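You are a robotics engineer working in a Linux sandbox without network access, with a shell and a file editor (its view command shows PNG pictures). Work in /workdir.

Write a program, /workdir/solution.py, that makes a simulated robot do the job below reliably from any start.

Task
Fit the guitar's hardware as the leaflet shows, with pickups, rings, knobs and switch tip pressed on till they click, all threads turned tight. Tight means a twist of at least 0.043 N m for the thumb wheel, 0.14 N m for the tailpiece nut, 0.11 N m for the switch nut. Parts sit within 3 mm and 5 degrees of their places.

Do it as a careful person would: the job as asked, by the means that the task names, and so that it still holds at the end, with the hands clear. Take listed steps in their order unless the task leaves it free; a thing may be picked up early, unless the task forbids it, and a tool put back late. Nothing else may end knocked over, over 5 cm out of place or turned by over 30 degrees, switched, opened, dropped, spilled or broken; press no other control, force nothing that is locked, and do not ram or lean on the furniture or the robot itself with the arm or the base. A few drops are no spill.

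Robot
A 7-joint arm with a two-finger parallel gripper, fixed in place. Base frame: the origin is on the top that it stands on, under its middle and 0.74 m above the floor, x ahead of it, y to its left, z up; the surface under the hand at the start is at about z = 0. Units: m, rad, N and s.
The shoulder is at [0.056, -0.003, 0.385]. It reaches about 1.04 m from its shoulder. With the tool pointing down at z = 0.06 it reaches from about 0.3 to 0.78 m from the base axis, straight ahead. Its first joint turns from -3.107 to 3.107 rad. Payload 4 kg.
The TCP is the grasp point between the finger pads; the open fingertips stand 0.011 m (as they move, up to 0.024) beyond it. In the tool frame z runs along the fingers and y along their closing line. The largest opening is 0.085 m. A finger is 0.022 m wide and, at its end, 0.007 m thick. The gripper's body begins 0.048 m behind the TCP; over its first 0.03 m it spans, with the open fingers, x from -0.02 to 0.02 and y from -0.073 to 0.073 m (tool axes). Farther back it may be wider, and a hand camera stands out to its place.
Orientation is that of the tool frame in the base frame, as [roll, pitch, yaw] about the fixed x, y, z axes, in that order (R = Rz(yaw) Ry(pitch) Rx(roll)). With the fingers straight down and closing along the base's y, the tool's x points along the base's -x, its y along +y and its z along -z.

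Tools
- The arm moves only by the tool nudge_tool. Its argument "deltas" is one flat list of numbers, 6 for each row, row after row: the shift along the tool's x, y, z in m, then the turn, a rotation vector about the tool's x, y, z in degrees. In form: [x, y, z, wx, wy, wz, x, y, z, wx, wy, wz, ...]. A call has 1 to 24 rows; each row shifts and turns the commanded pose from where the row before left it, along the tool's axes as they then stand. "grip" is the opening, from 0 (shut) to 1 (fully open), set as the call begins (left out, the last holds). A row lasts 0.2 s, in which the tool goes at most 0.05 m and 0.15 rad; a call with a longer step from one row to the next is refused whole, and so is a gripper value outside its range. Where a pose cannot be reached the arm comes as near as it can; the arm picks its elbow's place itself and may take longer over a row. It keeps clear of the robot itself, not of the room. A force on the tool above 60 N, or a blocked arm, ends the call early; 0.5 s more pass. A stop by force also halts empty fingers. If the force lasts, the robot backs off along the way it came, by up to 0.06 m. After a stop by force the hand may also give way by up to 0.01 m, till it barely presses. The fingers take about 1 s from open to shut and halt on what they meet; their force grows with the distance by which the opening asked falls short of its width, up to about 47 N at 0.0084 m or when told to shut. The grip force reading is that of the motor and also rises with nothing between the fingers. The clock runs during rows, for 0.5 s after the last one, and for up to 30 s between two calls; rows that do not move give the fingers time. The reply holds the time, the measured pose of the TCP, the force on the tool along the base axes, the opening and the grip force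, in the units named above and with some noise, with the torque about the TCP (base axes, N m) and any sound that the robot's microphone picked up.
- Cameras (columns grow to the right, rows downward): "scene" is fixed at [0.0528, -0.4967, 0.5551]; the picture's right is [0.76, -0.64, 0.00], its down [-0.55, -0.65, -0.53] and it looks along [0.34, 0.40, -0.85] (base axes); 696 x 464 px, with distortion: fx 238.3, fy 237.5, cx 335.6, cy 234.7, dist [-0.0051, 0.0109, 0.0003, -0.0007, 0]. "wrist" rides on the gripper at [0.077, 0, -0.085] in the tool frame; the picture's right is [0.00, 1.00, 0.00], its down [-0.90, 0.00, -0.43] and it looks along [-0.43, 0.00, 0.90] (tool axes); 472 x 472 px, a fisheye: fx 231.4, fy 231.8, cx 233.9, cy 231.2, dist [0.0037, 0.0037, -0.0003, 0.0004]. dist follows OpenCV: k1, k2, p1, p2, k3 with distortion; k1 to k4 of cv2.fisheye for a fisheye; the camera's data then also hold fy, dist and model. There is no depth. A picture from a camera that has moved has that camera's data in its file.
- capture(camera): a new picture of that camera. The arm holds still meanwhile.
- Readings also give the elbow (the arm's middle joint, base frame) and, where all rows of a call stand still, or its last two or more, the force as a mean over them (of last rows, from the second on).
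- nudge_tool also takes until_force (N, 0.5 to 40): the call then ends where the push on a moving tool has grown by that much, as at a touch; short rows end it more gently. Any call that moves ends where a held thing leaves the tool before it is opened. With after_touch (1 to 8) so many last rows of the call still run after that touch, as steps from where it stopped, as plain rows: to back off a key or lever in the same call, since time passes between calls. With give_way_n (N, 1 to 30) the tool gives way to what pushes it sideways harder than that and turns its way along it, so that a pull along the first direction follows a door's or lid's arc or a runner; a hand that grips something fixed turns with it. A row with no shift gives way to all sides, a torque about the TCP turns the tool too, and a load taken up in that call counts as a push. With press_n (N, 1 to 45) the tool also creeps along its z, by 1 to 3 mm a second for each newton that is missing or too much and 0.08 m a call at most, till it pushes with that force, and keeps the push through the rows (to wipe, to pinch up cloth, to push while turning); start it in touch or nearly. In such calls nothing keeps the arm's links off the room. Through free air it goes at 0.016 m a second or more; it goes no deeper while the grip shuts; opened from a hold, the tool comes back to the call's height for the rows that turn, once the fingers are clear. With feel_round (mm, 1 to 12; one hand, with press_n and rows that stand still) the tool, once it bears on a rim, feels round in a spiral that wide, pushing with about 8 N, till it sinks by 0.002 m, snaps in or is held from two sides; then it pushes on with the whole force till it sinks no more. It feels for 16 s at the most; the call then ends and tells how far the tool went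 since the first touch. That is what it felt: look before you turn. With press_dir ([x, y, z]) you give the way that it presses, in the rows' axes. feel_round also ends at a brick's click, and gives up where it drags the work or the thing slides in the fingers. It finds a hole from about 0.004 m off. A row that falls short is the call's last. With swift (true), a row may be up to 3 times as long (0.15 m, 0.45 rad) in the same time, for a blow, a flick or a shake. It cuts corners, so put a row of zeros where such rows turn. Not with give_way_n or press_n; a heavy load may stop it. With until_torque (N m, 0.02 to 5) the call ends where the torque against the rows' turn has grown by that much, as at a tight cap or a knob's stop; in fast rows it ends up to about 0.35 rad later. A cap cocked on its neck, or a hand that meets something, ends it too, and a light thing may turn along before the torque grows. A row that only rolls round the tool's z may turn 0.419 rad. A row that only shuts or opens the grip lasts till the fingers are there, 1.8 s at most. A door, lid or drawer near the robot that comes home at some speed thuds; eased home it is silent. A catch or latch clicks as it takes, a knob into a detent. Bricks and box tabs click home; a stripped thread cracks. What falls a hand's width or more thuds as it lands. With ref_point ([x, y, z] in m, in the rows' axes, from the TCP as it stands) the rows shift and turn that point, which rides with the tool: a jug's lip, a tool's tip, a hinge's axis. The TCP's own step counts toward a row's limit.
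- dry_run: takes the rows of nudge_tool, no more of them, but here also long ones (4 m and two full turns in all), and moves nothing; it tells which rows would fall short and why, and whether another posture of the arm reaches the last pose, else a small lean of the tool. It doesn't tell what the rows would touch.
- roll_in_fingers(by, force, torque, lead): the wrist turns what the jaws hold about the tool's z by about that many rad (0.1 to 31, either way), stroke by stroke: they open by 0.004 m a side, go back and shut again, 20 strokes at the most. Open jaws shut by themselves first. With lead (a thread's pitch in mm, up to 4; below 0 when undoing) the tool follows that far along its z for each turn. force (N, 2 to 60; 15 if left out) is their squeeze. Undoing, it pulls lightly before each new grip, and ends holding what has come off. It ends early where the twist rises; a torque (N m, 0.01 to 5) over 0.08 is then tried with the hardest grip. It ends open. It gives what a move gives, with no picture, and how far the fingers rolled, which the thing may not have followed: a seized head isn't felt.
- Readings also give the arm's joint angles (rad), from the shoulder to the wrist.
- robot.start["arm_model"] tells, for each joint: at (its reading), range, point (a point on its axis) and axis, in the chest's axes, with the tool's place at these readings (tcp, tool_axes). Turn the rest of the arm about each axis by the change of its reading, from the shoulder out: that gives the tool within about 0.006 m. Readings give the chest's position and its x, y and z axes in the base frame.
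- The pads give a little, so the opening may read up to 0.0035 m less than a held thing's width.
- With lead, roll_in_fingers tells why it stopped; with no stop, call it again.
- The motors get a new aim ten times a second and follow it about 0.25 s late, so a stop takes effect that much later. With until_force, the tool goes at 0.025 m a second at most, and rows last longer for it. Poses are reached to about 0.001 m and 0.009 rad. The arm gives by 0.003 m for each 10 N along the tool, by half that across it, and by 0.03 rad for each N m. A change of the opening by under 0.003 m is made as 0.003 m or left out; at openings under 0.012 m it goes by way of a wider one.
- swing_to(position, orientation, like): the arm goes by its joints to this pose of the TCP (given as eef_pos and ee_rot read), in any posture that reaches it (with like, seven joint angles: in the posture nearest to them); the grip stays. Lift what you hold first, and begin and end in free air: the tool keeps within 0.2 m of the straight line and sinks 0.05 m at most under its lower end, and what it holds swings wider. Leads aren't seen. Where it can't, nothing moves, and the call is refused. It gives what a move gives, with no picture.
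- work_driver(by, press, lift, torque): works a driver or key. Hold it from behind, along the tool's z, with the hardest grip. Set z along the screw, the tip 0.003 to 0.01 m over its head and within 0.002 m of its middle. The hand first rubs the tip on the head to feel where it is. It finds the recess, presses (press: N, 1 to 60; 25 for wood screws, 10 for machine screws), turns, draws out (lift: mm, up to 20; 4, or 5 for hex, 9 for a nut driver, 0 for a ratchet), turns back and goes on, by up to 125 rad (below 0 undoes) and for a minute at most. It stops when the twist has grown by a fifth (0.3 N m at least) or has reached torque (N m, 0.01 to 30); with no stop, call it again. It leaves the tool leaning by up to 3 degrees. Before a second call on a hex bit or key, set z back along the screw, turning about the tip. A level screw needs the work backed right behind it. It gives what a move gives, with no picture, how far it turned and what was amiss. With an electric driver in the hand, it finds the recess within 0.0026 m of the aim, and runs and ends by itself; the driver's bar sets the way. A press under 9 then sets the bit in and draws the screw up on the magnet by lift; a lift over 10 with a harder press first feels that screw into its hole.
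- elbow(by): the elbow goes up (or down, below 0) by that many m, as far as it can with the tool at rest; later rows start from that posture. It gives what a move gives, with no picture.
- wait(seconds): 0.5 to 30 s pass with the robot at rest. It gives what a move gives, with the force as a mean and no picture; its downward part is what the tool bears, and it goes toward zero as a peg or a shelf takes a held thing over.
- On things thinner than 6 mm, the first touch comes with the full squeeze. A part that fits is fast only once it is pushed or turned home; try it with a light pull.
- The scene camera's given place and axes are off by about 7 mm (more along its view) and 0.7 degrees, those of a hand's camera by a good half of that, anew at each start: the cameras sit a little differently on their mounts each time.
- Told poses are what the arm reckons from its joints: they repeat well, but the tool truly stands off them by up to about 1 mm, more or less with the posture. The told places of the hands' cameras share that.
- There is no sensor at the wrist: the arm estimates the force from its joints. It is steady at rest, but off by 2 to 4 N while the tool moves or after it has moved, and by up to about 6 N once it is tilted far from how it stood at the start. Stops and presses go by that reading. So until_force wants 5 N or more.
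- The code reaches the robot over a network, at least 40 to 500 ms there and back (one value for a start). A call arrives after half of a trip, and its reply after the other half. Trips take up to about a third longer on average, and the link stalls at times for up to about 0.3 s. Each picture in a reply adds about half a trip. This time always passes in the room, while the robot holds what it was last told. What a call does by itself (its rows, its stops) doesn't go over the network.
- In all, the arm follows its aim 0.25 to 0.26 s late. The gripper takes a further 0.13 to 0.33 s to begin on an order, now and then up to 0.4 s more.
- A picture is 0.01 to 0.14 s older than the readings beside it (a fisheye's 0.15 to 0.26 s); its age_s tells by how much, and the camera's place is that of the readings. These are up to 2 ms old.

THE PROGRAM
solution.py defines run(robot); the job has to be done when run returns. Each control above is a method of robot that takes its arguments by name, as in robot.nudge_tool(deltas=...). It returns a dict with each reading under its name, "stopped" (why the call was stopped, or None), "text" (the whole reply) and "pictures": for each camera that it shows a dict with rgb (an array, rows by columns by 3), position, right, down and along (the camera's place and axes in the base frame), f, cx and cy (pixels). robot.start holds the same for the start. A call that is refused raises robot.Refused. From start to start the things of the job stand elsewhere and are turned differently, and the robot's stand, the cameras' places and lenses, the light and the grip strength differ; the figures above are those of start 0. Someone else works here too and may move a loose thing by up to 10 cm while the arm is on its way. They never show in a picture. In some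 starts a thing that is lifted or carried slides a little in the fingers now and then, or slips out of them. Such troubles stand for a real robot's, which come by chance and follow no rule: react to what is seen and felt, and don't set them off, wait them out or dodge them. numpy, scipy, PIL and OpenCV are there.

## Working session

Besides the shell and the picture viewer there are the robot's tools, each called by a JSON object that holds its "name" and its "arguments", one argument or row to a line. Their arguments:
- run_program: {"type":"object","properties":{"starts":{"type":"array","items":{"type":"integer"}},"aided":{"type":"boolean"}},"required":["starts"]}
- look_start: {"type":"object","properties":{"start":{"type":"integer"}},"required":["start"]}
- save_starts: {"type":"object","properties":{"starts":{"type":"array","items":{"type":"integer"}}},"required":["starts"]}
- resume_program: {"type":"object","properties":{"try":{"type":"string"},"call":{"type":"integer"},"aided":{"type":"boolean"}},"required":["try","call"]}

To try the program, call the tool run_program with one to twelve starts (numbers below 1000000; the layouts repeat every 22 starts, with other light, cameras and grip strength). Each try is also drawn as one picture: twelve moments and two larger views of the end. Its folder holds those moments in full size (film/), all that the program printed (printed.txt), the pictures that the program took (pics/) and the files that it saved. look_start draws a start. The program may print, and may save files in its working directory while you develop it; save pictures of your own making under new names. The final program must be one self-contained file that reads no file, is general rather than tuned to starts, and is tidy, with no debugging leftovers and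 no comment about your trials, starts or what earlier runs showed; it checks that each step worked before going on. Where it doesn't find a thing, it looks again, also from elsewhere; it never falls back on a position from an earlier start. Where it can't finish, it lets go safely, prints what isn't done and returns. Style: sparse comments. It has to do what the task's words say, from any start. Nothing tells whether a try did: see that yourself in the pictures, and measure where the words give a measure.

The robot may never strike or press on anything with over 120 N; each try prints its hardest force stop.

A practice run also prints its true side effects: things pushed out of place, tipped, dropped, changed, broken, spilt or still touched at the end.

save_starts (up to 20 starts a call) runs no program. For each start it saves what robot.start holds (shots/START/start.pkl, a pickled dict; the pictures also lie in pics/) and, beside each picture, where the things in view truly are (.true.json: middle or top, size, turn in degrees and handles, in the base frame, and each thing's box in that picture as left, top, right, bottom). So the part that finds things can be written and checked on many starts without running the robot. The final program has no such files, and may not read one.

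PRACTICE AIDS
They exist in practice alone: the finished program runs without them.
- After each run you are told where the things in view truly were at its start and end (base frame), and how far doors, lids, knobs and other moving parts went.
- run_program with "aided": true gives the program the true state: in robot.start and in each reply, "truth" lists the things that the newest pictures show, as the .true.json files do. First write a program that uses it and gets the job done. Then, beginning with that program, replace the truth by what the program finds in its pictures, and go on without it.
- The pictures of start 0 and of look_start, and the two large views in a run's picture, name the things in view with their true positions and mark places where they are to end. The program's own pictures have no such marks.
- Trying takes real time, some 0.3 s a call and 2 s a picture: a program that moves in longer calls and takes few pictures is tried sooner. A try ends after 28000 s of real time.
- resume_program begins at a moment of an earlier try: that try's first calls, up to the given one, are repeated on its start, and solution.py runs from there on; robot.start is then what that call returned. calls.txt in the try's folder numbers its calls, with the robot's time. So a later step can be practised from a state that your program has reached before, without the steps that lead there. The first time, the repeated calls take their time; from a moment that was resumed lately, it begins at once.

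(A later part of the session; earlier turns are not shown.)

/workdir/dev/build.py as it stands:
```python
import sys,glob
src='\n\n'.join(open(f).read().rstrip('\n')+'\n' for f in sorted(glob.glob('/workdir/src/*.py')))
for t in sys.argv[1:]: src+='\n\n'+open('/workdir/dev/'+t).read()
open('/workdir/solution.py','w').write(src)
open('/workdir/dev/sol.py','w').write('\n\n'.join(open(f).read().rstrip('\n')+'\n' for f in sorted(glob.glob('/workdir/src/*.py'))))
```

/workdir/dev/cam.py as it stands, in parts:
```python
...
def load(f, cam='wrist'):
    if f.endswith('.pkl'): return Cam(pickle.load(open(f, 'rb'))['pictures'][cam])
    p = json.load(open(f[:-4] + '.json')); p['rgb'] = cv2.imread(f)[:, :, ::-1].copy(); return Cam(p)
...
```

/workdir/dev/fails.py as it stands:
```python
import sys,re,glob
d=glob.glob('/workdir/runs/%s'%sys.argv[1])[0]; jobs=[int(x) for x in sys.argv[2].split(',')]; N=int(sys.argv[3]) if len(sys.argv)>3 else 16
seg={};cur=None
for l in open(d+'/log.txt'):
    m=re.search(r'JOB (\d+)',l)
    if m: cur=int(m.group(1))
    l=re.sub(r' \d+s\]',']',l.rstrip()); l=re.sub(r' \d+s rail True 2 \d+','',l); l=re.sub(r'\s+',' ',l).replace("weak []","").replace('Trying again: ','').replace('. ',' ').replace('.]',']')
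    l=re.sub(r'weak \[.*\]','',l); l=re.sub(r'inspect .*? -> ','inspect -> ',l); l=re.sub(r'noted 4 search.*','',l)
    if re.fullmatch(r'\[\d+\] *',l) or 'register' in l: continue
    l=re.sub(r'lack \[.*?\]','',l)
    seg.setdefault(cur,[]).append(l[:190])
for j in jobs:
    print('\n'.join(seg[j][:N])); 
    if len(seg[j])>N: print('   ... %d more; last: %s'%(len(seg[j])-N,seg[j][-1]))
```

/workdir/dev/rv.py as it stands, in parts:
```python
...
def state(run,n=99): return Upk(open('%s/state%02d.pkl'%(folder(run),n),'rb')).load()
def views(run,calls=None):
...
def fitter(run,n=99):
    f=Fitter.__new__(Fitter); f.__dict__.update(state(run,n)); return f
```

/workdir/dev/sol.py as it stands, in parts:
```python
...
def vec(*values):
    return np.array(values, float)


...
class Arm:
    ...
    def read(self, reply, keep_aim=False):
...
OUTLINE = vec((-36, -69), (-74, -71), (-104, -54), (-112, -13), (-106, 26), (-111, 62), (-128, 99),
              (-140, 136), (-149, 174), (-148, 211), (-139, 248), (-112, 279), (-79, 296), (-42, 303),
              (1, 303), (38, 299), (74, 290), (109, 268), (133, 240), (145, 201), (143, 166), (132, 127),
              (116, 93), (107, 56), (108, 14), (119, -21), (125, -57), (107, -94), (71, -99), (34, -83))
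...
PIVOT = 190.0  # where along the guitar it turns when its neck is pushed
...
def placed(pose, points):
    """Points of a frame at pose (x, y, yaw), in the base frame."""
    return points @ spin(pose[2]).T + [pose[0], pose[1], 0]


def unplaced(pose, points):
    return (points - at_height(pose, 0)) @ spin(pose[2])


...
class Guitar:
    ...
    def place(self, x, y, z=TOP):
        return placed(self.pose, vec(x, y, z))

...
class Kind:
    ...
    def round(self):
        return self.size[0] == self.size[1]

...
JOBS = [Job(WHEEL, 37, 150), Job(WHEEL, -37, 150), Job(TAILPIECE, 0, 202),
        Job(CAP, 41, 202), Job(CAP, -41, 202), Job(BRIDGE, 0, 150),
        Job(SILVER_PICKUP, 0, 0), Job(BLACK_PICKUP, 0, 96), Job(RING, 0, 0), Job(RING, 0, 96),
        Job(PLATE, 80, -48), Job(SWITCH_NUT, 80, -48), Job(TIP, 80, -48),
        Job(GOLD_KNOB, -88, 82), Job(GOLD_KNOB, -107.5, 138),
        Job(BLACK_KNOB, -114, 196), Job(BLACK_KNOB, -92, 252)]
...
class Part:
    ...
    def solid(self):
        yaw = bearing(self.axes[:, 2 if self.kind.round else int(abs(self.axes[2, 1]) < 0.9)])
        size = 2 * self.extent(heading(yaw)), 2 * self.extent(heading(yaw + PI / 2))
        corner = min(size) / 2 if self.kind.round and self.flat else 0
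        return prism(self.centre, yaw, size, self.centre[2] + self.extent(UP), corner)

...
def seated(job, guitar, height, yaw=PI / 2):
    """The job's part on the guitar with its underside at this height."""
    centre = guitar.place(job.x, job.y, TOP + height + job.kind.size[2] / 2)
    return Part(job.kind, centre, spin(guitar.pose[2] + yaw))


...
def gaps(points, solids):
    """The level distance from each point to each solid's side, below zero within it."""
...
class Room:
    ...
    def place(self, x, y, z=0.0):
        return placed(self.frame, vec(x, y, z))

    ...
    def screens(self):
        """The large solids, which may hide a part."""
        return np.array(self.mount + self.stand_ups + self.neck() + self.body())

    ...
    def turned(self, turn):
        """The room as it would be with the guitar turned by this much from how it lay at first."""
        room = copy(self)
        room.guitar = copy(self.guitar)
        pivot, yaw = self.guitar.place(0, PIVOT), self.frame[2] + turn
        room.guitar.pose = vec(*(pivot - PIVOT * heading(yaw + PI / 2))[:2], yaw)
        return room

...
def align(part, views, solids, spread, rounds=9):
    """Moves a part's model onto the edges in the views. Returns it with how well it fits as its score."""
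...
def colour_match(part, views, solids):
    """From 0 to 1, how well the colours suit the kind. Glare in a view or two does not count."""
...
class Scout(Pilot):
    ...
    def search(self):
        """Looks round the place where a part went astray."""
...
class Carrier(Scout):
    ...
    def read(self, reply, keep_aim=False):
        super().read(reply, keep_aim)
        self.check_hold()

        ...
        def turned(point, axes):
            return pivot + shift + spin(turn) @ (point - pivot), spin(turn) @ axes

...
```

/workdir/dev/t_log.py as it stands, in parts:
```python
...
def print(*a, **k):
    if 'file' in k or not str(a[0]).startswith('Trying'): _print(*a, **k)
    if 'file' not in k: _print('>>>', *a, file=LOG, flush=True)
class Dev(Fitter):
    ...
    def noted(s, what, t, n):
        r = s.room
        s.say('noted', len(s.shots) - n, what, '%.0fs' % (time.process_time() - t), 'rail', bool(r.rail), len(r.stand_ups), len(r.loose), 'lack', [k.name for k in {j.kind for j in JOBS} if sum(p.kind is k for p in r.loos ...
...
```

```bash
cd /workdir && cat > tmp/r20.py <<'EOF'
import sys,pickle,glob
import numpy as np
d=glob.glob('/workdir/runs/%s'%sys.argv[1])[0]; name=sys.argv[2]; last=None
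for n,told,*_,truth in pickle.load(open(d+'/shots.pkl','rb')):
    cur=[(np.round(np.array(t['centre'])*1000).astype(int).tolist(),t['tilt'],round(t['yaw'])) for t in truth if t['name']==name]
    if cur and cur!=last: print(n,cur); last=cur
EOF
python tmp/r20.py 046_start75 'guitar bridge'; python dev/fails.py 046_start75 10,11,12,13 30; python tmp/r20.py 046_start75 'switch tip' | tail -3
```

```text
4 [([513, -87, 6], 0, -1)]
765 [([303, 71, 59], 0, 90)]
984 [([297, 71, 59], 0, 81)]
1044 [([303, 70, 59], 0, 89)]
1690 [([296, 75, 67], 38, 79)]
1759 [([301, 74, 67], 39, 89)]
[1069] JOB 10 switch plate
[1092] inspect -> switch plate 1.00 [-135 -256 18] t0 err [-0.4 -0 0 ] dyaw 0 tilt 0
[1092] pick [-255 5.7] w 36 47
[1114] put on [-195.9 5.5]
[1125] touch -0.4 home -0.2 [-195.8 2.3]
[1126] JOB 11 switch nut
[1147] inspect -> switch nut 1.00 [-136 -306 20] t0 err [-0.4 0.2 0 ] dyaw 0 tilt 0
[1147] pick [-255 -0] w 21 32
[1167] put on [-195.5 -0.2]
[1180] touch 14.1 home 3.8 [-195.9 0.2]
[1236] touch 3.8 home 3.8 [-195.8 0.2]
[1262] touch 3.6 home 3.8 [-195.9 -0.1]
[1272] roll True
[1274] JOB 12 switch tip
[1294] inspect -> switch tip 1.00 [ 203 -124 6] t90
[1294] pick [-63.2 10.3] w 12 23
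[1314] put down switch tip 1.00 [ 92 -227 10] t0* [ 51.4 -60.3]
[1336] inspect -> switch tip 1.00 [ 94 -224 10] t0*
[1336] pick [-225 -0] w 12 23
[1358] put on [-195.9 -0.1]
[1367] touch 18.6 home 18 [-195.7 -0 ]
[1377] touch 17.5 home 18 [-195.8 -0.1] clicked
[1378] JOB 13 gold knob
[1402] inspect -> gold knob 1.00 [ -71 -156 8] t0 err [-0.7 0.4 0 ] dyaw 0 tilt 0
[1402] pick [30 25.8] w 25 36
[1428] put on [-180.7 25.6]
[1439] touch 3.1 home 1.8 [-181 20.6]
[1451] touch 1.7 home 1.8 [-180.6 20.6] clicked
1326 [([397, -303, 10], 0, 50)]
1362 [([381, -128, 72], 0, 80)]
1382 [([380, -128, 71], 0, 80)]
```

```bash
cd /workdir && sed -n 20,40p runs/046_start86/log.txt | cut -c1-200 | sed 's/  */ /g'; grep -n "register\|turn by" runs/046_start86/log.txt | sed 's/  */ /g' | head -30; grep -n "stopped\|Stopped" runs/046_start86/trace.txt | grep -v "push on\|twist\|left the tool" | cut -c1-260 | head
```

```text
[370 813s] touch 3.8 home 3.8 [-149.7 15.2] 
[392 865s] touch 3.9 home 3.8 [-149.6 15.4] 
[400 887s] roll True
[402 889s] JOB 2 tailpiece
[422 921s] inspect tailpiece 0.49 [ 186. -242. 6.] t0 -> tailpiece 1.00 [ 186. -242. 6.] t0 err [ 0.2 -0.2 0. ] dyaw 0 tilt 0
[422 921s] pick [-220.5 10.3] w 18 29 
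>>> Trying again: the tailpiece left the fingers
[456 979s] register [-40.9 39.8 -2.7]
[472 1017s] noted 4 search tailpiece 1.00 [ -1. 250. 73.] t11* 43s rail True 2 15 lack [] weak ['black knob 0.30 [ -44. -505. 8.] t0']
[472 1017s] found ['tailpiece 0.37 [ 10. 258. 49.] t0*'] truth [([10, 259, 49], 0)]
[472 1017s] turn by 2.7 pull 57
[491 1085s] register [-13.6 12.2 2. ]
[491 1085s] turn by -3.4 pull 0
[510 1125s] register [-19.3 6.4 -0.8]
[516 1138s] touch -0.4 home -0.2 [-135.2 10.2] 
[517 1139s] JOB 3 tailpiece nut
[537 1170s] inspect tailpiece nut 0.42 [-233. -242. 6.] t0 -> tailpiece nut 1.00 [-232. -242. 6.] t0 err [ 0.6 0.2 -0.5] dyaw 0 tilt 0
[537 1170s] pick [-225. 5.7] w 20 31 
[557 1209s] put on [-135.5 5.7]
[568 1225s] touch 17.5 home 12.3 [-135.4 5.7] 
[621 1416s] touch 11.6 home 12.3 [-135.5 5.8] 
27:[456 979s] register [-40.9 39.8 -2.7]
30:[472 1017s] turn by 2.7 pull 57
31:[491 1085s] register [-13.6 12.2 2. ]
32:[491 1085s] turn by -3.4 pull 0
33:[510 1125s] register [-19.3 6.4 -0.8]
184:184 333 put_on>lower>move nudge 10 {'until_force': 6} [332.4 149.8  76.2] [-144.8    2.2] F [-0.1  2.4  0.9] w 18.4 34N ['stopped in row 10: the force on the tool changed by as much as was asked; the commanded pose now lies on the r']
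198:198 355 fasten>touch>lower>move nudge 14 {'until_force': 6} [323.4 144.7  81.4] [-149.4    5.8] F [-0.2  0.2  0.7] w 10.0 0N ['stopped in row 12: the force on the tool changed by as much as was asked; the commanded pose now lies on the r']
239:239 497 fasten>screw>touch>lower>move nudge 6 {'until_force': 6} [324.2 144.1  78.3] [-149.5    5.8] F [ 1.1 -1.   1.1] w 9.2 0N ['stopped in row 6: the force on the tool changed by as much as was asked; the commanded pose now lies on the ro']
264:264 554 fasten>screw>touch>lower>move nudge 5 {'until_force': 6} [323.8 144.   78.1] [-149.6    5.8] F [0.8 0.  0.1] w 9.2 0N ['stopped in row 5: the force on the tool changed by as much as was asked; the commanded pose now lies on the ro']
313:313 642 put_on>lower>move nudge 10 {'until_force': 6} [282.7  98.   86.9] [-149.7   10.5] F [ 1.5  1.1 -0.3] w 18.4 35N ['stopped in row 5: the force on the tool changed by as much as was asked; the commanded pose now lies on the ro']
314:314 651 put_on>push nudge 4 {'press_n': 8, 'feel_round': 3} [282.5  98.6  73.6] [-150.6   10.2] F [ 0.2 -0.4  0.7] w 18.4 34N ['the tool went since the first touch: [-0.0001, 0.0001, -0.0002]', 'stopped in row 4: it sank and bears again, or is held from tw
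315:315 652 put_on>lower>move nudge 1 {'until_force': 6} [282.5  98.6  73.6] [-150.6   10.2] F [ 0.2 -0.3  0.5] w 18.4 34N ['stopped in row 1: the force on the tool changed by as much as was asked; the commanded pose now lies on the ro']
328:328 672 fasten>touch>lower>move nudge 14 {'until_force': 6} [276.2  94.   82.4] [-149.8   15.4] F [-0.5 -0.2  0. ] w 10.0 0N ['stopped in row 12: the force on the tool changed by as much as was asked; the commanded pose now lies on the r']
370:370 813 fasten>screw>touch>lower>move nudge 6 {'until_force': 6} [275.8  93.7  79.3] [-149.7   15.2] F [0.9 0.5 1. ] w 10.4 0N ['stopped in row 6: the force on the tool changed by as much as was asked; the commanded pose now lies on the ro']
392:392 865 fasten>screw>touch>lower>move nudge 5 {'until_force': 6} [275.8  93.7  79.4] [-149.6   15.4] F [1.6 1.1 1.1] w 9.2 0N ['stopped in row 5: the force on the tool changed by as much as was asked; the commanded pose now lies on the ro']
```

```bash
cd /workdir && awk '$1>=423 && $1<=444' runs/046_start86/trace.txt | cut -c1-330 | sed 's/  */ /g'; echo; python dev/fails.py 046_start75 14,15,16 30; python dev/fails.py 046_start75 16 30 >/dev/null; grep -n "register" runs/046_start75/log.txt | sed 's/  */ /g'
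```

```text
423 923 fetch>pick>grip nudge 1 {'grip': 0.3411764705882356} [618.3 47.2 87.1] [-239. 0.] F [ 0.3 0.4 -0.3] w 28.8 0N 
424 924 fetch>pick>travel>move nudge 2 [618.9 47.2 125.6] [-239. 0.] F [ 0.1 -0.3 -0.5] w 28.8 0N 
425 927 fetch>pick>travel>swing swing 0 [716.8 -22. 124.7] [-220.4 10.5] F [ 0.4 1. -0.7] w 28.8 0N 
426 931 fetch>pick>travel>move nudge 8 {'until_force': 12} [716.8 -22.7 46.4] [-220.4 10.4] F [ 0.8 1.3 -0.6] w 28.8 0N 
427 932 fetch>pick>settle>move nudge 3 [716.7 -22.7 46.4] [-220.4 10.4] F [ 0.7 1.1 -0.8] w 28.8 0N 
428 934 fetch>pick>settle>move nudge 3 [716.6 -21.4 45.2] [-220.4 10.4] F [ 0.7 0.4 -0.7] w 28.8 0N 
429 935 fetch>pick>settle>move nudge 3 [715.9 -23.1 46.1] [-220.9 10.2] F [0.6 0. 0.1] w 28.8 0N 
430 936 fetch>pick>settle>move nudge 3 [716.8 -22.1 45.7] [-220.4 10.2] F [1.8 0.9 0.2] w 28.8 0N 
431 938 fetch>pick>lower>move nudge 5 {'until_force': 6} [716.1 -22. 30.4] [-220.4 10.3] F [ 1.2 -0.1 -0.6] w 28.8 0N 
432 940 fetch>pick>settle>move nudge 3 [716.4 -22. 29. ] [-220.4 10.5] F [1.1 0.1 0.9] w 28.8 0N 
433 941 fetch>pick>grip nudge 1 {'grip': 0.10588235294117647} [716.4 -22. 29.2] [-220.4 10.5] F [0.9 0.2 1. ] w 18.0 33N 
434 943 fetch>pick>move nudge 6 [715.8 -21.8 61.1] [-220.4 10.5] F [ 0.8 1.9 -1.4] w 18.0 33N 
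435 944 put_on>travel>move nudge 4 [715.8 -21.7 124.4] [-220.4 10.5] F [ 0.1 0.5 -0.1] w 18.0 34N 
436 950 put_on>travel>swing swing 0 [269. 159.2 125.8] [-134.5 10.4] F [ 2. 0.1 -1.5] w 18.0 33N 
437 951 put_on>travel>move nudge 2 {'until_force': 12} [269.4 159.7 113.7] [-134.5 10.4] F [ 0.1 0.6 -0.9] w 18.0 33N 
438 952 put_on>lower>move nudge 5 {'until_force': 6} [269.7 159.7 95. ] [-134.5 10.4] F [1.3 0.4 0. ] w 18.0 33N 
439 954 put_on>settle>move nudge 3 [269.5 159.6 94.7] [-134.5 10.4] F [1.5 0.7 0.1] w 18.0 34N 
440 956 put_on>lower>move nudge 13 {'until_force': 6} [237.7 191.2 95.3] [-134.4 13.6] F [ 1. -1. -0.8] w 9.6 0N ['stops so far: 1, the hardest at 87 N', 'stopped in row 9: the force on the tool passed its limit at 87 N (the readings are from after the stop); the c']
441 957 free_hand>grip nudge 1 {'grip': 0.2070588235294118} [239.1 190.9 94.9] [-133.4 13.1] F [ 1.2 0.4 -0.7] w 17.2 0N ['stops so far: 1, the hardest at 87 N']
442 959 free_hand>lift nudge 5 [238.8 190.5 135.2] [-133.3 13. ] F [ 1.1 0.8 -0.7] w 17.2 0N ['stops so far: 1, the hardest at 87 N']
443 961 check_guitar>grip nudge 1 {'grip': 1.0} [238.8 191.1 135. ] [-133.4 13.2] F [ 1. -0.2 -0.9] w 85.2 0N ['stops so far: 1, the hardest at 87 N']
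444 963 check_guitar>look_from>travel>swing swing 0 [306.7 85.9 215.4] [-160.8 -0.1] F [ 0.6 -0.9 0.4] w 85.2 0N ['stops so far: 1, the hardest at 87 N']

[1452] JOB 14 gold knob
[1474] inspect -> gold knob 1.00 [ -63 -251 8] t0 err [-0.4 0.3 0 ] dyaw 0 tilt 0
[1474] pick [15 20.6] w 25 36
[1501] put on [-151.1 20.5]
[1516] touch 3.0 home 1.8 [-150.9 20.5]
[1527] touch 1.9 home 1.8 [-150.9 20.5] clicked
[1528] JOB 15 black knob
[1551] inspect -> black knob 1.00 [-202 -227 8] t0 err [-0.1 0.7 0 ] dyaw 0 tilt 0
[1551] pick [-255 20.6] w 25 36
[1574] put on [-135.9 20.5]
[1585] touch 3.0 home 1.8 [-136 20.5]
[1596] touch 1.8 home 1.8 [-136 20.5] clicked
[1597] JOB 16 black knob
[1674] noted 19 survey  
[1674] turn by -10.1 pull 0
[1719] inspect -> black knob 1.00 [ 3 -247 8] t0* err [-0.1 0.7 0 ] dyaw 0 tilt 0
[1719] pick [-240 10.3] w 25 36
[1739] put on [-130.6 10 ]
[1744] turn by 10.7 pull 0
[1775] touch 2.9 home 1.8 [-135.5 15.2]
[1785] touch 1.8 home 1.8 [-135.5 15.2] clicked
>>> Not done: [] cpu 133 MB 328
66:[992 2140s] register [-28.5 2.3 -9. ]
71:[1051 2252s] register [-2.1 -0.1 -0.9]
117:[1697 3525s] register [-35.2 2.3 -10.7]
122:[1767 3656s] register [-4. -0.9 -0.9]
```

```bash
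cd /workdir && python - <<'EOF'
import pickle,numpy as np
for n,told,*_,truth in pickle.load(open('runs/046_start75/shots.pkl','rb')):
    if 1590<n<1700:
        c=[(np.round(np.array(t['centre'])*1000).astype(int).tolist(),t['tilt']) for t in truth if t['name'] in('guitar bridge',)]
        if c: print(n,c)
EOF
awk '$1>=1672 && $1<=1692' runs/046_start75/trace.txt | cut -c1-250 | sed 's/  */ /g'; ls runs/046_start75/film
```

```text
1602 [([303, 70, 59], 0)]
1606 [([303, 70, 59], 0)]
1609 [([303, 70, 59], 0)]
1612 [([303, 70, 59], 0)]
1615 [([303, 70, 59], 0)]
1618 [([303, 70, 59], 0)]
1621 [([303, 70, 59], 0)]
1624 [([303, 70, 59], 0)]
1627 [([303, 70, 59], 0)]
1631 [([303, 70, 59], 0)]
1634 [([303, 70, 59], 0)]
1640 [([303, 70, 59], 0)]
1644 [([303, 70, 59], 0)]
1648 [([303, 70, 59], 0)]
1652 [([303, 70, 59], 0)]
1655 [([303, 70, 59], 0)]
1659 [([303, 70, 59], 0)]
1664 [([303, 70, 59], 0)]
1669 [([303, 70, 59], 0)]
1674 [([303, 70, 59], 0)]
1690 [([296, 75, 67], 38)]
1693 [([296, 75, 67], 38)]
1697 [([296, 75, 67], 38)]
1672 3447 fetch>candidates>survey>look_from>travel>move nudge 4 {'until_force': 12} [ 383.6 -379.5 84.8] [-229.6 -0. ] F [0.8 0.2 1.6] w 85.1 0N 
1673 3448 fetch>candidates>survey>look_from>look wait 0 {'seconds': 0.5} [ 383.6 -379.6 85.2] [-229.6 -0.1] F [ 1. -0.1 1.7] w 85.1 0N 
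1674 capture 142
1675 3480 fetch>uncover>turn_guitar>push_neck>grip nudge 1 {'grip': 0.7764705882352941} [ 383.6 -379.5 85.1] [-229.6 -0.1] F [ 1. -0.1 1.6] w 66.3 0N 
1676 3481 fetch>uncover>turn_guitar>push_neck>travel>move nudge 2 [ 383.4 -379.4 125.4] [-229.6 -0.1] F [2. 0.5 1.7] w 66.3 0N 
1677 3483 fetch>uncover>turn_guitar>push_neck>travel>swing swing 0 [ 294.3 -498.4 124.7] [89.2 0.3] F [ 1.7 -0.5 0.8] w 66.3 0N 
1678 3485 fetch>uncover>turn_guitar>push_neck>travel>move nudge 4 {'until_force': 12} [ 294.9 -498.1 92.2] [89.3 0.2] F [2.1 0.5 1.5] w 66.3 0N 
1679 3487 fetch>uncover>turn_guitar>push_neck>lower>move nudge 9 {'until_force': 6} [ 295.2 -498.5 57.4] [89.3 0.2] F [ 1.9 -0.7 -0.4] w 66.3 0N 
1680 3490 fetch>uncover>turn_guitar>push_neck>grip nudge 1 {'grip': 0.4470588235294118} [ 294.6 -498. 57.3] [89.3 -0.2] F [ 3.4 -0.6 0.1] w 44.6 48N 
1681 3496 fetch>uncover>turn_guitar>push_neck>move nudge 24 [ 231.4 -493.2 57.8] [83.2 -0.4] F [ 5. -2.7 0.2] w 44.6 48N 
1682 3499 fetch>uncover>turn_guitar>push_neck>move nudge 16 [ 190.4 -488.5 57.9] [79.2 -0. ] F [ 7.1 -2. 1.4] w 44.6 48N 
1683 3502 fetch>uncover>turn_guitar>push_neck>grip nudge 1 {'grip': 0.7764705882352941} [ 190.3 -488.4 56.6] [79.1 0.2] F [ 1.7 -0.4 1. ] w 66.0 0N 
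1684 3504 fetch>uncover>turn_guitar>push_neck>lift nudge 7 [ 186.8 -487.6 107.7] [79.1 0.1] F [2.4 0.8 0.6] w 66.0 0N 
1685 3505 fetch>uncover>turn_guitar>push_neck>register>grip nudge 1 {'grip': 1.0} [ 186.8 -487.6 107.5] [79.1 0.1] F [2.5 0.7 0.7] w 85.1 0N 
1686 3506 uncover>turn_guitar>push_neck>register>look_from>travel>move nudge 1 [ 186.8 -487.4 124.5] [79.1 0.1] F [2.6 0.1 0.7] w 85.1 0N 
1687 3509 ncover>turn_guitar>push_neck>register>look_from>travel>swing swing 0 [ 278.3 -298.7 165.4] [-210.1 0. ] F [ 0.9 -0.2 1.1] w 85.1 0N 
1688 3512 ncover>turn_guitar>push_neck>register>look_from>travel>swing swing 0 [ 260.3 -125.5 204.6] [-139. 0.2] F [1.5 0.6 1.5] w 85.1 0N 
1689 3513 fetch>uncover>turn_guitar>push_neck>register>look_from>look wait 0 {'seconds': 0.5} [ 260.5 -125.5 204.6] [-139.1 0.2] F [1.5 0.6 1.4] w 85.1 0N 
1690 capture 143
1691 3516 ncover>turn_guitar>push_neck>register>look_from>travel>swing swing 0 [293.8 -44.1 205. ] [-85.8 0.1] F [ 2.9 -0.7 0.7] w 85.1 0N 
1692 3517 fetch>uncover>turn_guitar>push_neck>register>look_from>look wait 0 {'seconds': 0.5} [293.7 -44.2 205.1] [-85.9 -0. ] F [ 2.8 -0.6 0.7] w 85.1 0N 
00_0s.png
01_79s.png
02_140s.png
03_315s.png
04_619s.png
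05_957s.png
06_1181s.png
07_1617s.png
08_2213s.png
09_2868s.png
10_3181s.png
11_3692s.png
```

```bash
cd /workdir && python - <<'EOF'
import pickle,numpy as np,glob
def show(run,lo,hi):
    last=None
    for n,told,*_,truth in pickle.load(open(f'runs/{run}/shots.pkl','rb')):
        if lo<=n<=hi:
            c=[(t['name'][:8],t['centre'],t['yaw'],t['tilt']) for t in truth if t['name'] in('electric guitar',) or (t['name'] in ('thumb wheel','tailpiece nut') and t['centre'][2]>.04)]
            if c and c!=last: print(run,n,c); last=c
show('046_start86',0,460)
EOF
grep -n "register" runs/044_start60/log.txt runs/044_start52/log.txt | sed 's/  */ /g' | head -40; ls runs/042_start1; head -c 1500 runs/042_start1/printed.txt
```

```text
046_start86 17 [('electric', [0.516, -0.09, 0.037], -45.0, 0)]
046_start86 191 [('thumb wh', [0.332, 0.149, 0.053], 21.0, 0)]
046_start86 283 [('thumb wh', [0.332, 0.149, 0.05], 22.0, 0)]
046_start86 288 [('electric', [0.516, -0.09, 0.037], -45.0, 0)]
046_start86 322 [('thumb wh', [0.331, 0.149, 0.05], 22.0, 0), ('thumb wh', [0.279, 0.096, 0.053], 14.0, 0)]
046_start86 407 [('thumb wh', [0.331, 0.149, 0.05], 22.0, 0), ('thumb wh', [0.279, 0.096, 0.05], 17.0, 0)]
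046_start86 417 [('electric', [0.516, -0.09, 0.037], -45.0, 0)]
046_start86 422 [('thumb wh', [0.331, 0.149, 0.05], 22.0, 0), ('electric', [0.516, -0.09, 0.037], -45.0, 0)]
046_start86 446 [('thumb wh', [0.297, 0.193, 0.05], 19.0, 0), ('thumb wh', [0.242, 0.143, 0.05], 14.0, 0)]
runs/044_start60/log.txt:35:[563 1332s] register [-27.1 1. -7.3]
runs/044_start60/log.txt:40:[620 1444s] register [-6.2 -0.7 -0.9]
runs/044_start60/log.txt:100:[1480 3554s] register [ 18.8 9.9 -10.1]
runs/044_start60/log.txt:126:[1785 4321s] register [40.9 8.5 0.8]
runs/044_start60/log.txt:128:[1804 4355s] register [34. 7.6 -1. ]
runs/044_start60/log.txt:165:[2279 5313s] register [17.9 7.4 -5.5]
runs/044_start60/log.txt:193:[2531 5922s] register [27. 5.3 0.2]
runs/044_start60/log.txt:195:[2550 5959s] register [22.4 4.9 -1.1]
runs/044_start60/log.txt:197:[2571 6009s] register [-23.6 10.3 -14. ]
runs/044_start60/log.txt:202:[2631 6134s] register [8.9 5.7 1. ]
runs/044_start60/log.txt:204:[2650 6171s] register [ 1.4 4.9 -1.1]
runs/044_start60/log.txt:255:[3193 7376s] register [18.5 4.7 8.1]
runs/044_start60/log.txt:257:[3212 7415s] register [13.9 3.5 6.4]
runs/044_start60/log.txt:262:[3280 7562s] register [-8.8 2.4 -1.3]
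runs/044_start52/log.txt:51:[755 1601s] register [-60.7 71.8 -28. ]
runs/044_start52/log.txt:55:[793 1690s] register [-7.5 55.4 -3. ]
runs/044_start52/log.txt:57:[814 1729s] register [-1.2 54.8 -0.9]
runs/044_start52/log.txt:142:[1786 3688s] register [22.5 56.2 6.7]
runs/044_start52/log.txt:153:[1895 3917s] register [-1.4 55. -1. ]
runs/044_start52/log.txt:191:[2285 4599s] register [-18.5 55.7 -7.5]
runs/044_start52/log.txt:205:[2431 4875s] register [-1.9 53.1 -0. ]
calls.txt
film
film.png
log.txt
pics
printed.txt
solution.py
trace.txt
EVENT poke lost [[-2.4, -6.3, 3.2]] 11
```

```bash
cd /workdir && python dev/build.py && cat > tmp/r21.py <<'EOF'
import sys; sys.path.insert(0,'dev')
from rv import *
np.set_printoptions(suppress=True,precision=1,linewidth=200)
f=fitter('046_start86',99); room=f.room
print((room.guitar.pose-room.frame)*[1,1,57.3], unplaced(room.frame,room.guitar.place(0,PIVOT)), [(p.kind.name,unplaced(room.frame,p.centre).round()) for p in room.loose])
for turn in (0,-.06,-.12,-.18,.12,.18):
    r=room.turned(turn)
    others = np.array(r.mount + r.stand_ups + [part.solid() for part in r.loose + [r.rail] if part and part.bottom < 30])
    rim = [(x, y, 0) for x, y in OUTLINE] + list(product((-28, 28), range(-460, -80, 15), [29]))
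    rim = placed(r.guitar.pose, vec(*rim, *product((-62, 0, 62), range(-600, -460, 15), [22])))
    g=np.where(rim[:, 2:] < others[:, 7],gaps(rim, others),999); print(turn,g.min(0))
EOF
python tmp/r21.py; python - <<'EOF'
import re,glob,collections,numpy as np
H=collections.defaultdict(list)
for f in glob.glob('/workdir/runs/04[346]*/log.txt'):
    job=None; L=open(f).read().split('\n')
    for a,b in zip(L,L[1:]):
        m=re.search(r'JOB \d+ (.*)',a)
        if m: job=m.group(1)
        m=re.search(r'touch (-?[\d.]+) home (-?[\d.]+)',a)
        if m and 'JOB' in b: H[job].append(round(float(m.group(1))-float(m.group(2)),1))
for k,v in H.items(): print(k,len(v),sorted(v)[:4],np.median(v),sorted(v)[-4:])
EOF
```

```text
[-19.3   6.4  -0.8] [ -6.2 208.2  43.2] [('black knob', array([  16., -260.,    8.]))]
0 [ -5.2  41.   50.3 142.9 120.2  67.5 173.5  83.4]
-0.06 [ -5.9  39.8  51.4 140.9 135.3  67.5 166.   83.4]
-0.12 [ -8.1  39.6  51.9 139.8 150.7  66.8 161.2  87.5]
-0.18 [-10.3  40.5  50.3 139.6 165.9  66.7 159.1  92.7]
0.12 [ -2.1  38.6  52.  149.5  91.6  56.5 193.8  89.2]
0.18 [  0.2  38.5  50.8 151.2  76.3  43.  191.9  92.4]
tailpiece 26 [-1.8, -0.6, -0.4, -0.4] -0.2 [0.0, 0.0, 0.1, 0.1]
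bridge 22 [-0.6, -0.6, -0.6, -0.6] -0.3 [0.0, 0.0, 0.0, 0.1]
black pickup 27 [-0.7, -0.5, -0.5, -0.4] -0.3 [-0.2, -0.2, -0.2, 0.1]
pickup ring 45 [-0.2, -0.1, -0.1, -0.1] 0.3 [0.8, 0.9, 1.0, 1.2]
switch plate 24 [-0.4, -0.2, -0.2, -0.2] -0.05 [0.1, 0.2, 0.3, 0.4]
switch tip 23 [-0.7, -0.7, -0.6, -0.5] -0.4 [-0.2, -0.1, 0.0, 0.0]
gold knob 46 [-0.4, -0.3, -0.3, -0.2] 0.05 [0.2, 0.2, 0.3, 0.3]
black knob 23 [-0.2, -0.2, -0.1, -0.1] 0.0 [0.1, 0.1, 0.2, 0.2]
silver pickup 26 [-0.6, -0.6, -0.5, -0.5] -0.35 [-0.1, -0.1, 0.0, 0.0]
```

```bash
cd /workdir && cat > tmp/r22.py <<'EOF'
import sys; sys.path.insert(0,'dev')
from rv import *
import os,re,collections
np.set_printoptions(suppress=True,precision=2,linewidth=200)
R=collections.defaultdict(list)
runs=[os.path.basename(d) for d in sorted(glob.glob('runs/04[36]_start*')) if os.path.exists(d+'/state12.pkl')]+['044_start44','044_start51','044_start57','044_start61']
for run in runs:
    caps=[int(l.split()[0]) for l in open(f'runs/{run}/trace.txt') if 'check_guitar>look_from>look' in l]
    pick={}
    for j in (1,2,3,4,5,6,7,9,10,11,13,16):
        try: st=state(run,j)
        except FileNotFoundError: continue
        c=next((c+1 for c in caps if c>st['n']),None)
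        if c: pick[j]=(c,st['room'])
    V=views(run,{c for c,_ in pick.values()})
    for j,(c,room) in pick.items():
        if c not in V: continue
        for i in (2,5,10):
            if (i==2 and j>3) or (i==10 and j>11): continue
            job=JOBS[i]; seat=seated(job,room.guitar,job.kind.home)
            p=align(seat,[V[c]],room.screens(),(.7,.7,0,0,0,.005),6); cm=colour_match(p,[V[c]],room.screens())
            R[job.kind.name,j>i].append((round(p.score*cm,2),round(p.score,2),run[-2:],j))
for k,v in sorted(R.items()):
    v.sort(); print(k,len(v),v[:5],'med',v[len(v)//2][:2],v[-4:])
EOF
python tmp/r22.py
```

```text
('bridge', False) 90 [(np.float64(-0.01), np.float64(-0.01), '61', 1), (np.float64(0.0), np.float64(0.0), '44', 1), (np.float64(0.0), np.float64(0.0), '77', 1), (np.float64(0.0), np.float64(0.01), '26', 1), (np.float64(0.0), np.float64(0.01), '28', 1)] med (np.float64(0.04), np.float64(0.06)) [(np.float64(0.09), np.float64(0.13), '42', 5), (np.float64(0.09), np.float64(0.13), '43', 3), (np.float64(0.09), np.float64(0.13), '86', 3), (np.float64(0.09), np.float64(0.14), '86', 2)]
('bridge', True) 126 [(np.float64(0.05), np.float64(0.09), '57', 9), (np.float64(0.06), np.float64(0.09), '57', 7), (np.float64(0.06), np.float64(0.09), '57', 16), (np.float64(0.06), np.float64(0.1), '57', 6), (np.float64(0.06), np.float64(0.1), '57', 11)] med (np.float64(0.33), np.float64(0.46)) [(np.float64(0.46), np.float64(0.39), '43', 13), (np.float64(0.46), np.float64(0.4), '43', 10), (np.float64(0.46), np.float64(0.4), '43', 11), (np.float64(0.5), np.float64(0.47), '27', 11)]
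('switch plate', False) 162 [(np.float64(0.0), np.float64(0.03), '26', 7), (np.float64(0.0), np.float64(0.03), '41', 9), (np.float64(0.0), np.float64(0.03), '86', 2), (np.float64(0.0), np.float64(0.04), '25', 5), (np.float64(0.0), np.float64(0.04), '25', 7)] med (np.float64(0.0), np.float64(0.07)) [(np.float64(0.0), np.float64(0.13), '61', 6), (np.float64(0.0), np.float64(0.14), '42', 1), (np.float64(0.0), np.float64(0.14), '42', 7), (np.float64(0.0), np.float64(0.15), '78', 4)]
('switch plate', True) 18 [(np.float64(0.59), np.float64(0.66), '42', 11), (np.float64(0.61), np.float64(0.61), '44', 11), (np.float64(0.61), np.float64(0.63), '28', 11), (np.float64(0.61), np.float64(0.65), '27', 11), (np.float64(0.62), np.float64(0.62), '26', 11)] med (np.float64(0.62), np.float64(0.65)) [(np.float64(0.64), np.float64(0.64), '51', 11), (np.float64(0.64), np.float64(0.65), '81', 11), (np.float64(0.64), np.float64(0.66), '84', 11), (np.float64(0.65), np.float64(0.65), '77', 11)]
('tailpiece', False) 36 [(np.float64(0.0), np.float64(0.01), '77', 2), (np.float64(0.0), np.float64(0.02), '51', 2), (np.float64(0.0), np.float64(0.02), '57', 1), (np.float64(0.0), np.float64(0.02), '77', 1), (np.float64(0.0), np.float64(0.03), '26', 1)] med (np.float64(0.0), np.float64(0.04)) [(np.float64(0.0), np.float64(0.11), '44', 2), (np.float64(0.01), np.float64(0.06), '42', 2), (np.float64(0.01), np.float64(0.06), '86', 2), (np.float64(0.01), np.float64(0.07), '42', 1)]
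('tailpiece', True) 18 [(np.float64(0.0), np.float64(0.03), '84', 3), (np.float64(0.18), np.float64(0.46), '81', 3), (np.float64(0.25), np.float64(0.49), '77', 3), (np.float64(0.26), np.float64(0.45), '41', 3), (np.float64(0.27), np.float64(0.41), '57', 3)] med (np.float64(0.29), np.float64(0.5)) [(np.float64(0.32), np.float64(0.51), '51', 3), (np.float64(0.33), np.float64(0.44), '86', 3), (np.float64(0.33), np.float64(0.48), '85', 3), (np.float64(0.35), np.float64(0.43), '44', 3)]
```

```bash
cd /workdir && for n in 77 78 85; do echo "== $n"; grep -n -B2 -A7 "Trying" runs/046_start$n/log.txt | cut -d' ' -f3- | sed 's/  */ /g; s/rail True 2//; s/\. / /g' | cut -c1-170 | grep -v "^register"; done; echo == 84; python dev/fails.py 046_start84 0,1 14 | cut -c1-150
```

```text
== 77
inspect black pickup 0.70 [ 83 419 13.] t0 -> black pickup 1.00 [ 83 419 13.] t0 err [0 0.1 0 ] dyaw -0 tilt 0
pick [-86.1 10.3] w 38 49 
again: the fingers missed the black pickup
noted 4 search black pickup 1.00 [ 83 419 13.] t0 14s  10 lack [] weak []
 found ['black pickup 0.73 [ 11 446 13.] t0'] truth [([11, 446, 13], 0), ([-4, 1, 42], 0)]
inspect black pickup 0.73 [ 11 446 13.] t0 -> black pickup 1.00 [ 11 446 13.] t0 err [ 0.2 -0 0 ] dyaw 0 tilt 0
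pick [-86 10.3] w 38 49 
put on [-180.2 10.3]
touch -13.1 home -13.8 [-180.2 10.1] 
touch -14.3 home -13.8 [-180 9.9] clicked
== 78
inspect silver pickup 0.54 [-209 339 13.] t0 -> silver pickup 1.00 [-208 339 13.] t0 err [ 0.8 -0.2 0 ] dyaw -0 tilt 0
pick [-177.1 15.5] w 38 49 
again: the fingers missed the silver pickup
noted 4 search silver pickup 1.00 [-208 339 13.] t0 14s  10 lack ['black knob'] weak []
 found ['silver pickup 0.57 [-286 330 13.] t0'] truth [([-116, 388, 13], 0), ([-285, 330, 13], 0)]
inspect silver pickup 0.57 [-286 330 13.] t0 -> silver pickup 1.00 [-285 330 13.] t0 err [-0.3 -0.1 0 ] dyaw 0 tilt 0
pick [-177 20.6] w 38 49 
put on [-180.1 21.1]
touch -13.0 home -13.8 [-180 10.1] 
touch -14.1 home -13.8 [-180 10.3] clicked
--
inspect gold knob 0.71 [-302 -376 8.] t0 -> gold knob 1.00 [-302 -377 8.] t0 err [ 0.3 -1 0 ] dyaw 0 tilt 0
pick [75 20.6] w 25 36 
again: the gold knob left the fingers
noted 4 search gold knob 1.00 [-302 -376 105.] t0* 6s  2 lack ['black knob'] weak []
 found ['gold knob 0.68 [-357 -354 8.] t0*'] truth [([-88, 85, 53], 0), ([-358, -354, 8], 0), ([-312, -191, 8], 0)]
inspect gold knob 0.68 [-357 -354 8.] t0* -> gold knob 1.00 [-357 -355 8.] t0* err [ 0.4 -0.9 0 ] dyaw 0 tilt 0
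pick [75 20.6] w 25 36 
put on [-151.2 20.6]
touch 3.0 home 1.8 [-150.8 20.4] 
touch 1.8 home 1.8 [-150.8 20.4] clicked
== 85
inspect tailpiece nut 0.43 [-290 -451 6.] t0 -> tailpiece nut 1.00 [-290 -451 6.] t0 err [-0.1 -0.3 -0.5] dyaw 0 tilt 0
pick [30 15.5] w 20 31 
again: the fingers missed the tailpiece nut
noted 4 search tailpiece nut 1.00 [-290 -451 6.] t0 1s  13 lack [] weak ['gold knob 0.32 [ -1 -185 8.] t0']
 found ['tailpiece nut 0.40 [-307 -395 6.] t0'] truth [([40, 202, 62], 0), ([-307, -395, 7], 0)]
inspect tailpiece nut 0.40 [-307 -395 6.] t0 -> tailpiece nut 1.00 [-307 -395 6.] t0 err [-0.3 -0.8 -0.5] dyaw 0 tilt 0
pick [90 15.5] w 20 31 
put on [-180.2 15.4]
touch 17.8 home 12.3 [-180.3 15.4] 
touch 11.9 home 12.3 [-180 15.5] 
== 84
[119] JOB 0 thumb wheel
[135] inspect -> thumb wheel 1.00 [-122 -158 16] t34 err [0.2 0.5 0.1] dyaw 0 tilt 32
[135] pick [-196.1 20.6] w 19 30
[155] put down thumb wheel 1.00 [-130 -510 3] t0 [74.2 -8.8]
[171] inspect -> thumb wheel 1.00 [-130 -510 3] t0 err [-0.1 0.2 0 ] dyaw 0 tilt 0
[171] pick [-255 2.3] w 19 30
>>> the thumb wheel left the fingers
[206] found ['thumb wheel 0.68 [226 -54 3] t0*'] truth [([225, -55, 3], 0), ([-148, -214, 11], 0)]
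[221] inspect -> thumb wheel 1.00 [-147 -213 11] t0 err [0.6 0.5 0 ] dyaw 0 tilt 0
[221] pick [-180 20.6] w 19 30
[240] put on [-150.4 20.7]
[251] touch 7.2 home 3.8 [-135.1 5.7]
[294] touch 4.0 home 3.8 [-135.1 5.6]
[316] touch 4.1 home 3.8 [-135.1 5.7]
   ... 1 more; last: [324] roll True
[326] JOB 1 thumb wheel
[351] inspect -> thumb wheel 1.00 [225 -54 3] t0* err [0.1 0.5 0 ] dyaw 0 tilt 0
[351] pick [15 -5.7] w 19 30
[369] put down thumb wheel 1.00 [-130 -490 3] t0* [-256.7 -5.8]
[390] inspect -> thumb wheel 1.00 [-130 -490 3] t0* err [0.4 0.4 0 ] dyaw 0 tilt 0
[390] pick [-255 10.3] w 19 30
[409] put on [-135.1 10.6]
[420] touch 7.3 home 3.8 [-135 10.3]
[466] touch 4.0 home 3.8 [-135.1 10.5]
[489] touch 4.0 home 3.8 [-135.3 10.4]
[497] roll True
```

```bash
cd /workdir && grep -n "JOB\|Trying" runs/046_start84/log.txt | sed -n '12,60p' | cut -c1-110; grep -c "noted.*survey" runs/046_start*/log.txt
```

```text
70:[950 2315s] JOB 5 bridge
73:>>> Trying again: the bridge left the fingers
98:[1275 3008s] JOB 6 silver pickup
101:>>> Trying again: the silver pickup left the fingers
109:[1383 3209s] JOB 7 black pickup
115:[1442 3304s] JOB 8 pickup ring
121:>>> Trying again: the pickup ring is not home
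126:[1542 3510s] JOB 9 pickup ring
138:>>> Trying again: the hand fell short (None)
139:>>> Trying again: the pickup ring left the fingers
149:>>> Trying again: the fingers missed the pickup ring
159:[1889 4249s] JOB 10 switch plate
164:[1946 4362s] JOB 11 switch nut
172:[2082 4726s] JOB 12 switch tip
178:[2150 4869s] JOB 13 gold knob
184:[2215 4997s] JOB 14 gold knob
190:[2285 5122s] JOB 15 black knob
196:[2353 5263s] JOB 16 black knob
226:>>> Trying again: the hand fell short (None)
runs/046_start1/log.txt:1
runs/046_start5/log.txt:1
runs/046_start75/log.txt:2
runs/046_start77/log.txt:1
runs/046_start78/log.txt:4
runs/046_start81/log.txt:1
runs/046_start84/log.txt:5
runs/046_start85/log.txt:1
runs/046_start86/log.txt:5
runs/046_start9/log.txt:1
```

```bash
cd /workdir && python dev/fails.py 046_start84 8,9,16 45 | cut -c1-170;  python dev/fails.py 046_start78 16 30 | cut -c1-170; grep -n -B3 "free_hand>grip\|free_hand>lift" runs/046_start84/trace.txt | grep -v "free_hand" | cut -c1-220 | sed 's/  */ /g' | tail -22
```

```text
[1442] JOB 8 pickup ring
[1463] inspect -> pickup ring 1.00 [ 101 -191 4] t0 err [0.2 0.5 0 ] dyaw -0 tilt 0
[1463] pick [87.9 10.3] w 47 58
[1483] put on [-180.4 10.2]
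[1494] touch 1.2 home -0.2 [-90.3 20.5]
[1505] touch 1.7 home -0.2 [-90 20.3] clicked
>>> the pickup ring is not home
[1527] found ['pickup ring 0.34 [-0 0 47] t0*'] truth [([0, 1, 47], 0), ([-3, -376, 4], 0)]
[1533] touch 0.2 home -0.2 [-90.3 20.5] clicked
[1541] touch 0.4 home -0.2 [-90.3 20.5] clicked
[1542] JOB 9 pickup ring
[1562] inspect -> pickup ring 1.00 [ -2 -376 4] t0 err [1 0 0] dyaw 0 tilt 0
[1562] drag pickup ring 1.00 [ -2 -376 4] t0 False pickup ring 1.00 [ -2 -376 4] t0 [26.9 23 ]
[1624] noted 17 survey  
[1639] inspect -> None None
[1656] found ['pickup ring 0.28 [ -4 -217 44] t0*'] truth [([0, 1, 47], 0), ([-3, -376, 4], 0)]
[1672] inspect -> None None
[1686] found ['pickup ring 0.25 [ 2 -325 48] t12*'] truth [([0, 1, 47], 0), ([-3, -376, 4], 0)]
[1699] inspect -> pickup ring 1.00 [ 1 -318 41] t12* err [ 4.2 58.1 37.4] dyaw 4 tilt 0
[1699] pick [-269.8 -0 ] w 47 59
>>> the hand fell short (None)
>>> the pickup ring left the fingers
[1739] found ['pickup ring 0.26 [ 169 -338 47] t8*'] truth [([63, 26, 47], 0), ([-3, -376, 4], 0)]
[1752] inspect -> None None
[1765] found ['pickup ring 0.24 [ 138 -225 48] t11*'] truth [([63, 26, 47], 0), ([-3, -376, 4], 0)]
[1778] inspect -> pickup ring 1.00 [ 138 -222 45] t9*
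[1778] drag pickup ring 1.00 [ 138 -222 45] t9* False pickup ring 1.00 [ 138 -222 45] t9* [-214.3 -0 ]
[1778] pick [-232.1 -2.3] w 47 85
>>> the fingers missed the pickup ring
[1805] found ['pickup ring 0.35 [ -3 -367 4] t0*'] truth [([63, 26, 47], 0), ([-3, -376, 4], 0)]
[1827] inspect -> pickup ring 1.00 [ -2 -376 4] t0* err [0.5 0.1 0 ] dyaw 0 tilt 0
[1827] pick [86.1 5.7] w 47 58
[1844] put on [-164.1 5.6]
[1849] turn by -17.4 pull 0
[1876] touch 1.3 home -0.2 [-91.3 10.3]
[1888] touch 0.0 home -0.2 [-91.5 10.2] clicked
[2353] JOB 16 black knob
[2358] turn by 8.7 pull 0
[2378] turn by -1.8 pull 0
[2413] inspect -> None None
[2427] found ['black knob 0.21 [ 85 -405 8] t0'] truth [([-78, 88, 53], 0), ([-104, 141, 53], 0), ([-3, -164, 8], 0), ([-116, 198, 53], 0)]
[2427] turn by -7.8 pull 0
[2447] turn by 1.6 pull 0
[2481] inspect -> None None
[2495] found ['black knob 0.43 [ 36 -493 8] t0'] truth [([-89, 97, 53], 0), ([-108, 153, 53], 0), ([-113, 211, 53], 0)]
[2510] inspect -> None None
[2524] found [] truth [([-89, 97, 53], 0), ([-108, 153, 53], 0), ([-113, 211, 53], 0)]
[2587] noted 18 survey  
[2614] inspect -> black knob 1.00 [-157 252 11] t83* err [-43.1 41.2 -42.1] dyaw 0 tilt 0
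[2624] drag black knob 1.00 [-157 252 11] t83* True black knob 1.00 [-157 252 11] t83* [-180.6 22.9]
[2646] inspect -> black knob 1.00 [-155 263 10] t73* err [-41.6 51.6 -43.3] dyaw 0 tilt 0
[2646] drag black knob 1.00 [-155 263 10] t73* False black knob 1.00 [-155 263 10] t73* [18.1 0 ]
[2728] noted 23 survey  
[2749] inspect -> black knob 1.00 [-189 -22 12] t55*
[2749] drag black knob 1.00 [-189 -22 12] t55* False black knob 1.00 [-189 -22 12] t55* [-105.2 31.6]
[2749] turn by 8.3 pull 0
[2832] noted 18 survey  
[2857] inspect -> black knob 1.00 [ -2 -164 8] t0* err [1 0.2 0 ] dyaw 0 tilt 0
>>> the hand fell short (None)
[2887] inspect -> None None
[2902] found [] truth [([-78, 86, 53], 0), ([-105, 139, 53], 0), ([-118, 196, 53], 0)]
[2925] inspect -> black knob 1.00 [ -3 -165 9] t0* err [ 0.7 -0.2 1.2] dyaw 0 tilt 0
[2935] drag black knob 1.00 [ -3 -165 9] t0* True black knob 1.00 [ -31 -165 9] t0* [-262.8 22.7]
[2961] inspect -> black knob 1.00 [ -29 -164 8] t0* err [-0.2 0 0 ] dyaw 0 tilt 0
[2970] drag black knob 1.00 [ -29 -164 8] t0* True black knob 1.00 [ -33 -157 8] t0* [-217.8 22.7]
[2997] inspect -> black knob 1.00 [ -32 -159 8] t0* err [-0.5 0.7 0 ] dyaw 0 tilt 0
[2997] pick [-180 15.5] w 25 36
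[3017] put on [-113 15.9]
[3022] turn by -8.6 pull 0
[3053] touch 3.1 home 1.8 [-121.6 2.3]
[3064] touch 1.7 home 1.8 [-121.6 2.4] clicked
>>> Not done: [] cpu 1040 MB 336
[1864] JOB 16 black knob
[1935] noted 18 survey  
[1952] inspect -> black knob 1.00 [-153 226 14] t106* err [-41 25.4 -38.7] dyaw 0 tilt 0
[1952] drag black knob 1.00 [-153 226 14] t106* False black knob 1.00 [-153 226 14] t106* [43.1 -7 ]
[2038] noted 23 survey  
[2038] turn by -6.4 pull 0
[2085] inspect -> black knob 1.00 [ 15 -205 8] t0* err [ 0.5 -0 0 ] dyaw 0 tilt 0
[2085] pick [-195 5.7] w 25 36
[2106] put on [-127.3 5.7]
[2111] turn by 7.4 pull 0
[2136] touch 2.9 home 1.8 [-120.1 10.3]
[2146] touch 1.7 home 1.8 [-120 10] clicked
>>> Not done: [] cpu 293 MB 337
1305-1304 3056 fetch>pick>move nudge 6 [375.5 424.3 72.7] [-56.7 10.4] F [ 4. 0.4 -0.6] w 38.0 57N 
1306-1305 3057 put_on>travel>move nudge 3 [375.5 424. 125.2] [-56.7 10.3] F [ 4.5 -0.3 -0.6] w 28.8 0N ['stopped in row 3: the held thing left the tool; the commanded pose is now the measured one']
--
1504-1503 3412 fasten>touch>lower>move nudge 5 {'until_force': 6} [302.3 16. 73.4] [-89.9 20.4] F [2.5 0.3 2.7] w 76.4 0N 
1505-1504 3413 fasten>touch>settle>move nudge 3 [302.4 16.1 73.7] [-89.9 20.3] F [2.5 0.3 2.6] w 76.4 0N 
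1506-1505 3415 fasten>touch>lower>move nudge 5 {'until_force': 6} [303.1 16.4 70.3] [-90. 20.3] F [ 4.4 -0.3 7.4] w 70.0 23N ['stopped in row 5: the force on the tool changed by as much as was asked; the commanded p
--
1709-1706 3899 fetch>pick>grip nudge 1 {'grip': 0.5117647058823529} [ 303. -296.7 52.4] [90. 0.1] F [ 3.2 -2.6 2.4] w 47.6 23N 
1710-1707 3901 fetch>pick>move nudge 6 [ 302.5 -294.5 84. ] [89.9 -0.1] F [ 5.4 3.6 -13.6] w 47.6 23N 
1711-1708 3902 fetch>put_down>travel>move nudge 3 [ 301.9 -290. 123. ] [90. 0.5] F [ 3.3 9.2 -14.4] w 47.6 23N 
--
1786-1783 4049 fetch>pick>lower>move nudge 7 {'until_force': 6} [ 439.9 -200.5 63.1] [-232. -2.3] F [ 2.1 -0.6 1.9] w 85.2 0N 
1787-1784 4050 fetch>pick>settle>move nudge 3 [ 439.6 -200.2 60.9] [-232. -2.3] F [ 3. -1.2 1.9] w 85.2 0N 
1788-1785 4052 fetch>pick>grip nudge 1 {'grip': 0.5117647058823529} [ 438. -202.6 61.3] [-234.9 -2.4] F [ 1.6 -4.9 1.8] w 59.2 57N 
--
2862-2857 capture 388
2863-2858 6293 fetch>drag>grip nudge 1 {'grip': 0.0} [ 327.8 -239. 78. ] [-12.5 0.4] F [ 4.8 -0.4 -0.8] w 0.0 47N ['stopped in row 1: the held thing left the tool; the commanded pose is now the measured one']
2864-2859 6294 fetch>drag>travel>move nudge 3 [ 327. -238.2 131.1] [-12.5 0.4] F [ 3.7 -2.6 -2.2] w 0.0 46N 
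--
3069-3063 6754 fasten>touch>settle>move nudge 3 [207.5 282.5 90.6] [-121.6 2.4] F [ 5.6 -2.5 -0.2] w 0.0 39N 
3070-3064 6756 fasten>touch>lower>move nudge 5 {'until_force': 6} [207.5 282.4 85.3] [-121.6 2.4] F [ 4.4 -2.5 -0.6] w 0.0 48N ['stopped in row 5: the force on the tool changed by as much as was asked; the commanded 
3071-3065 6757 fasten>lift nudge 4 [207.4 282.2 115.4] [-121.6 2.4] F [ 3.6 -0.1 -0.8] w 0.0 39N 
```

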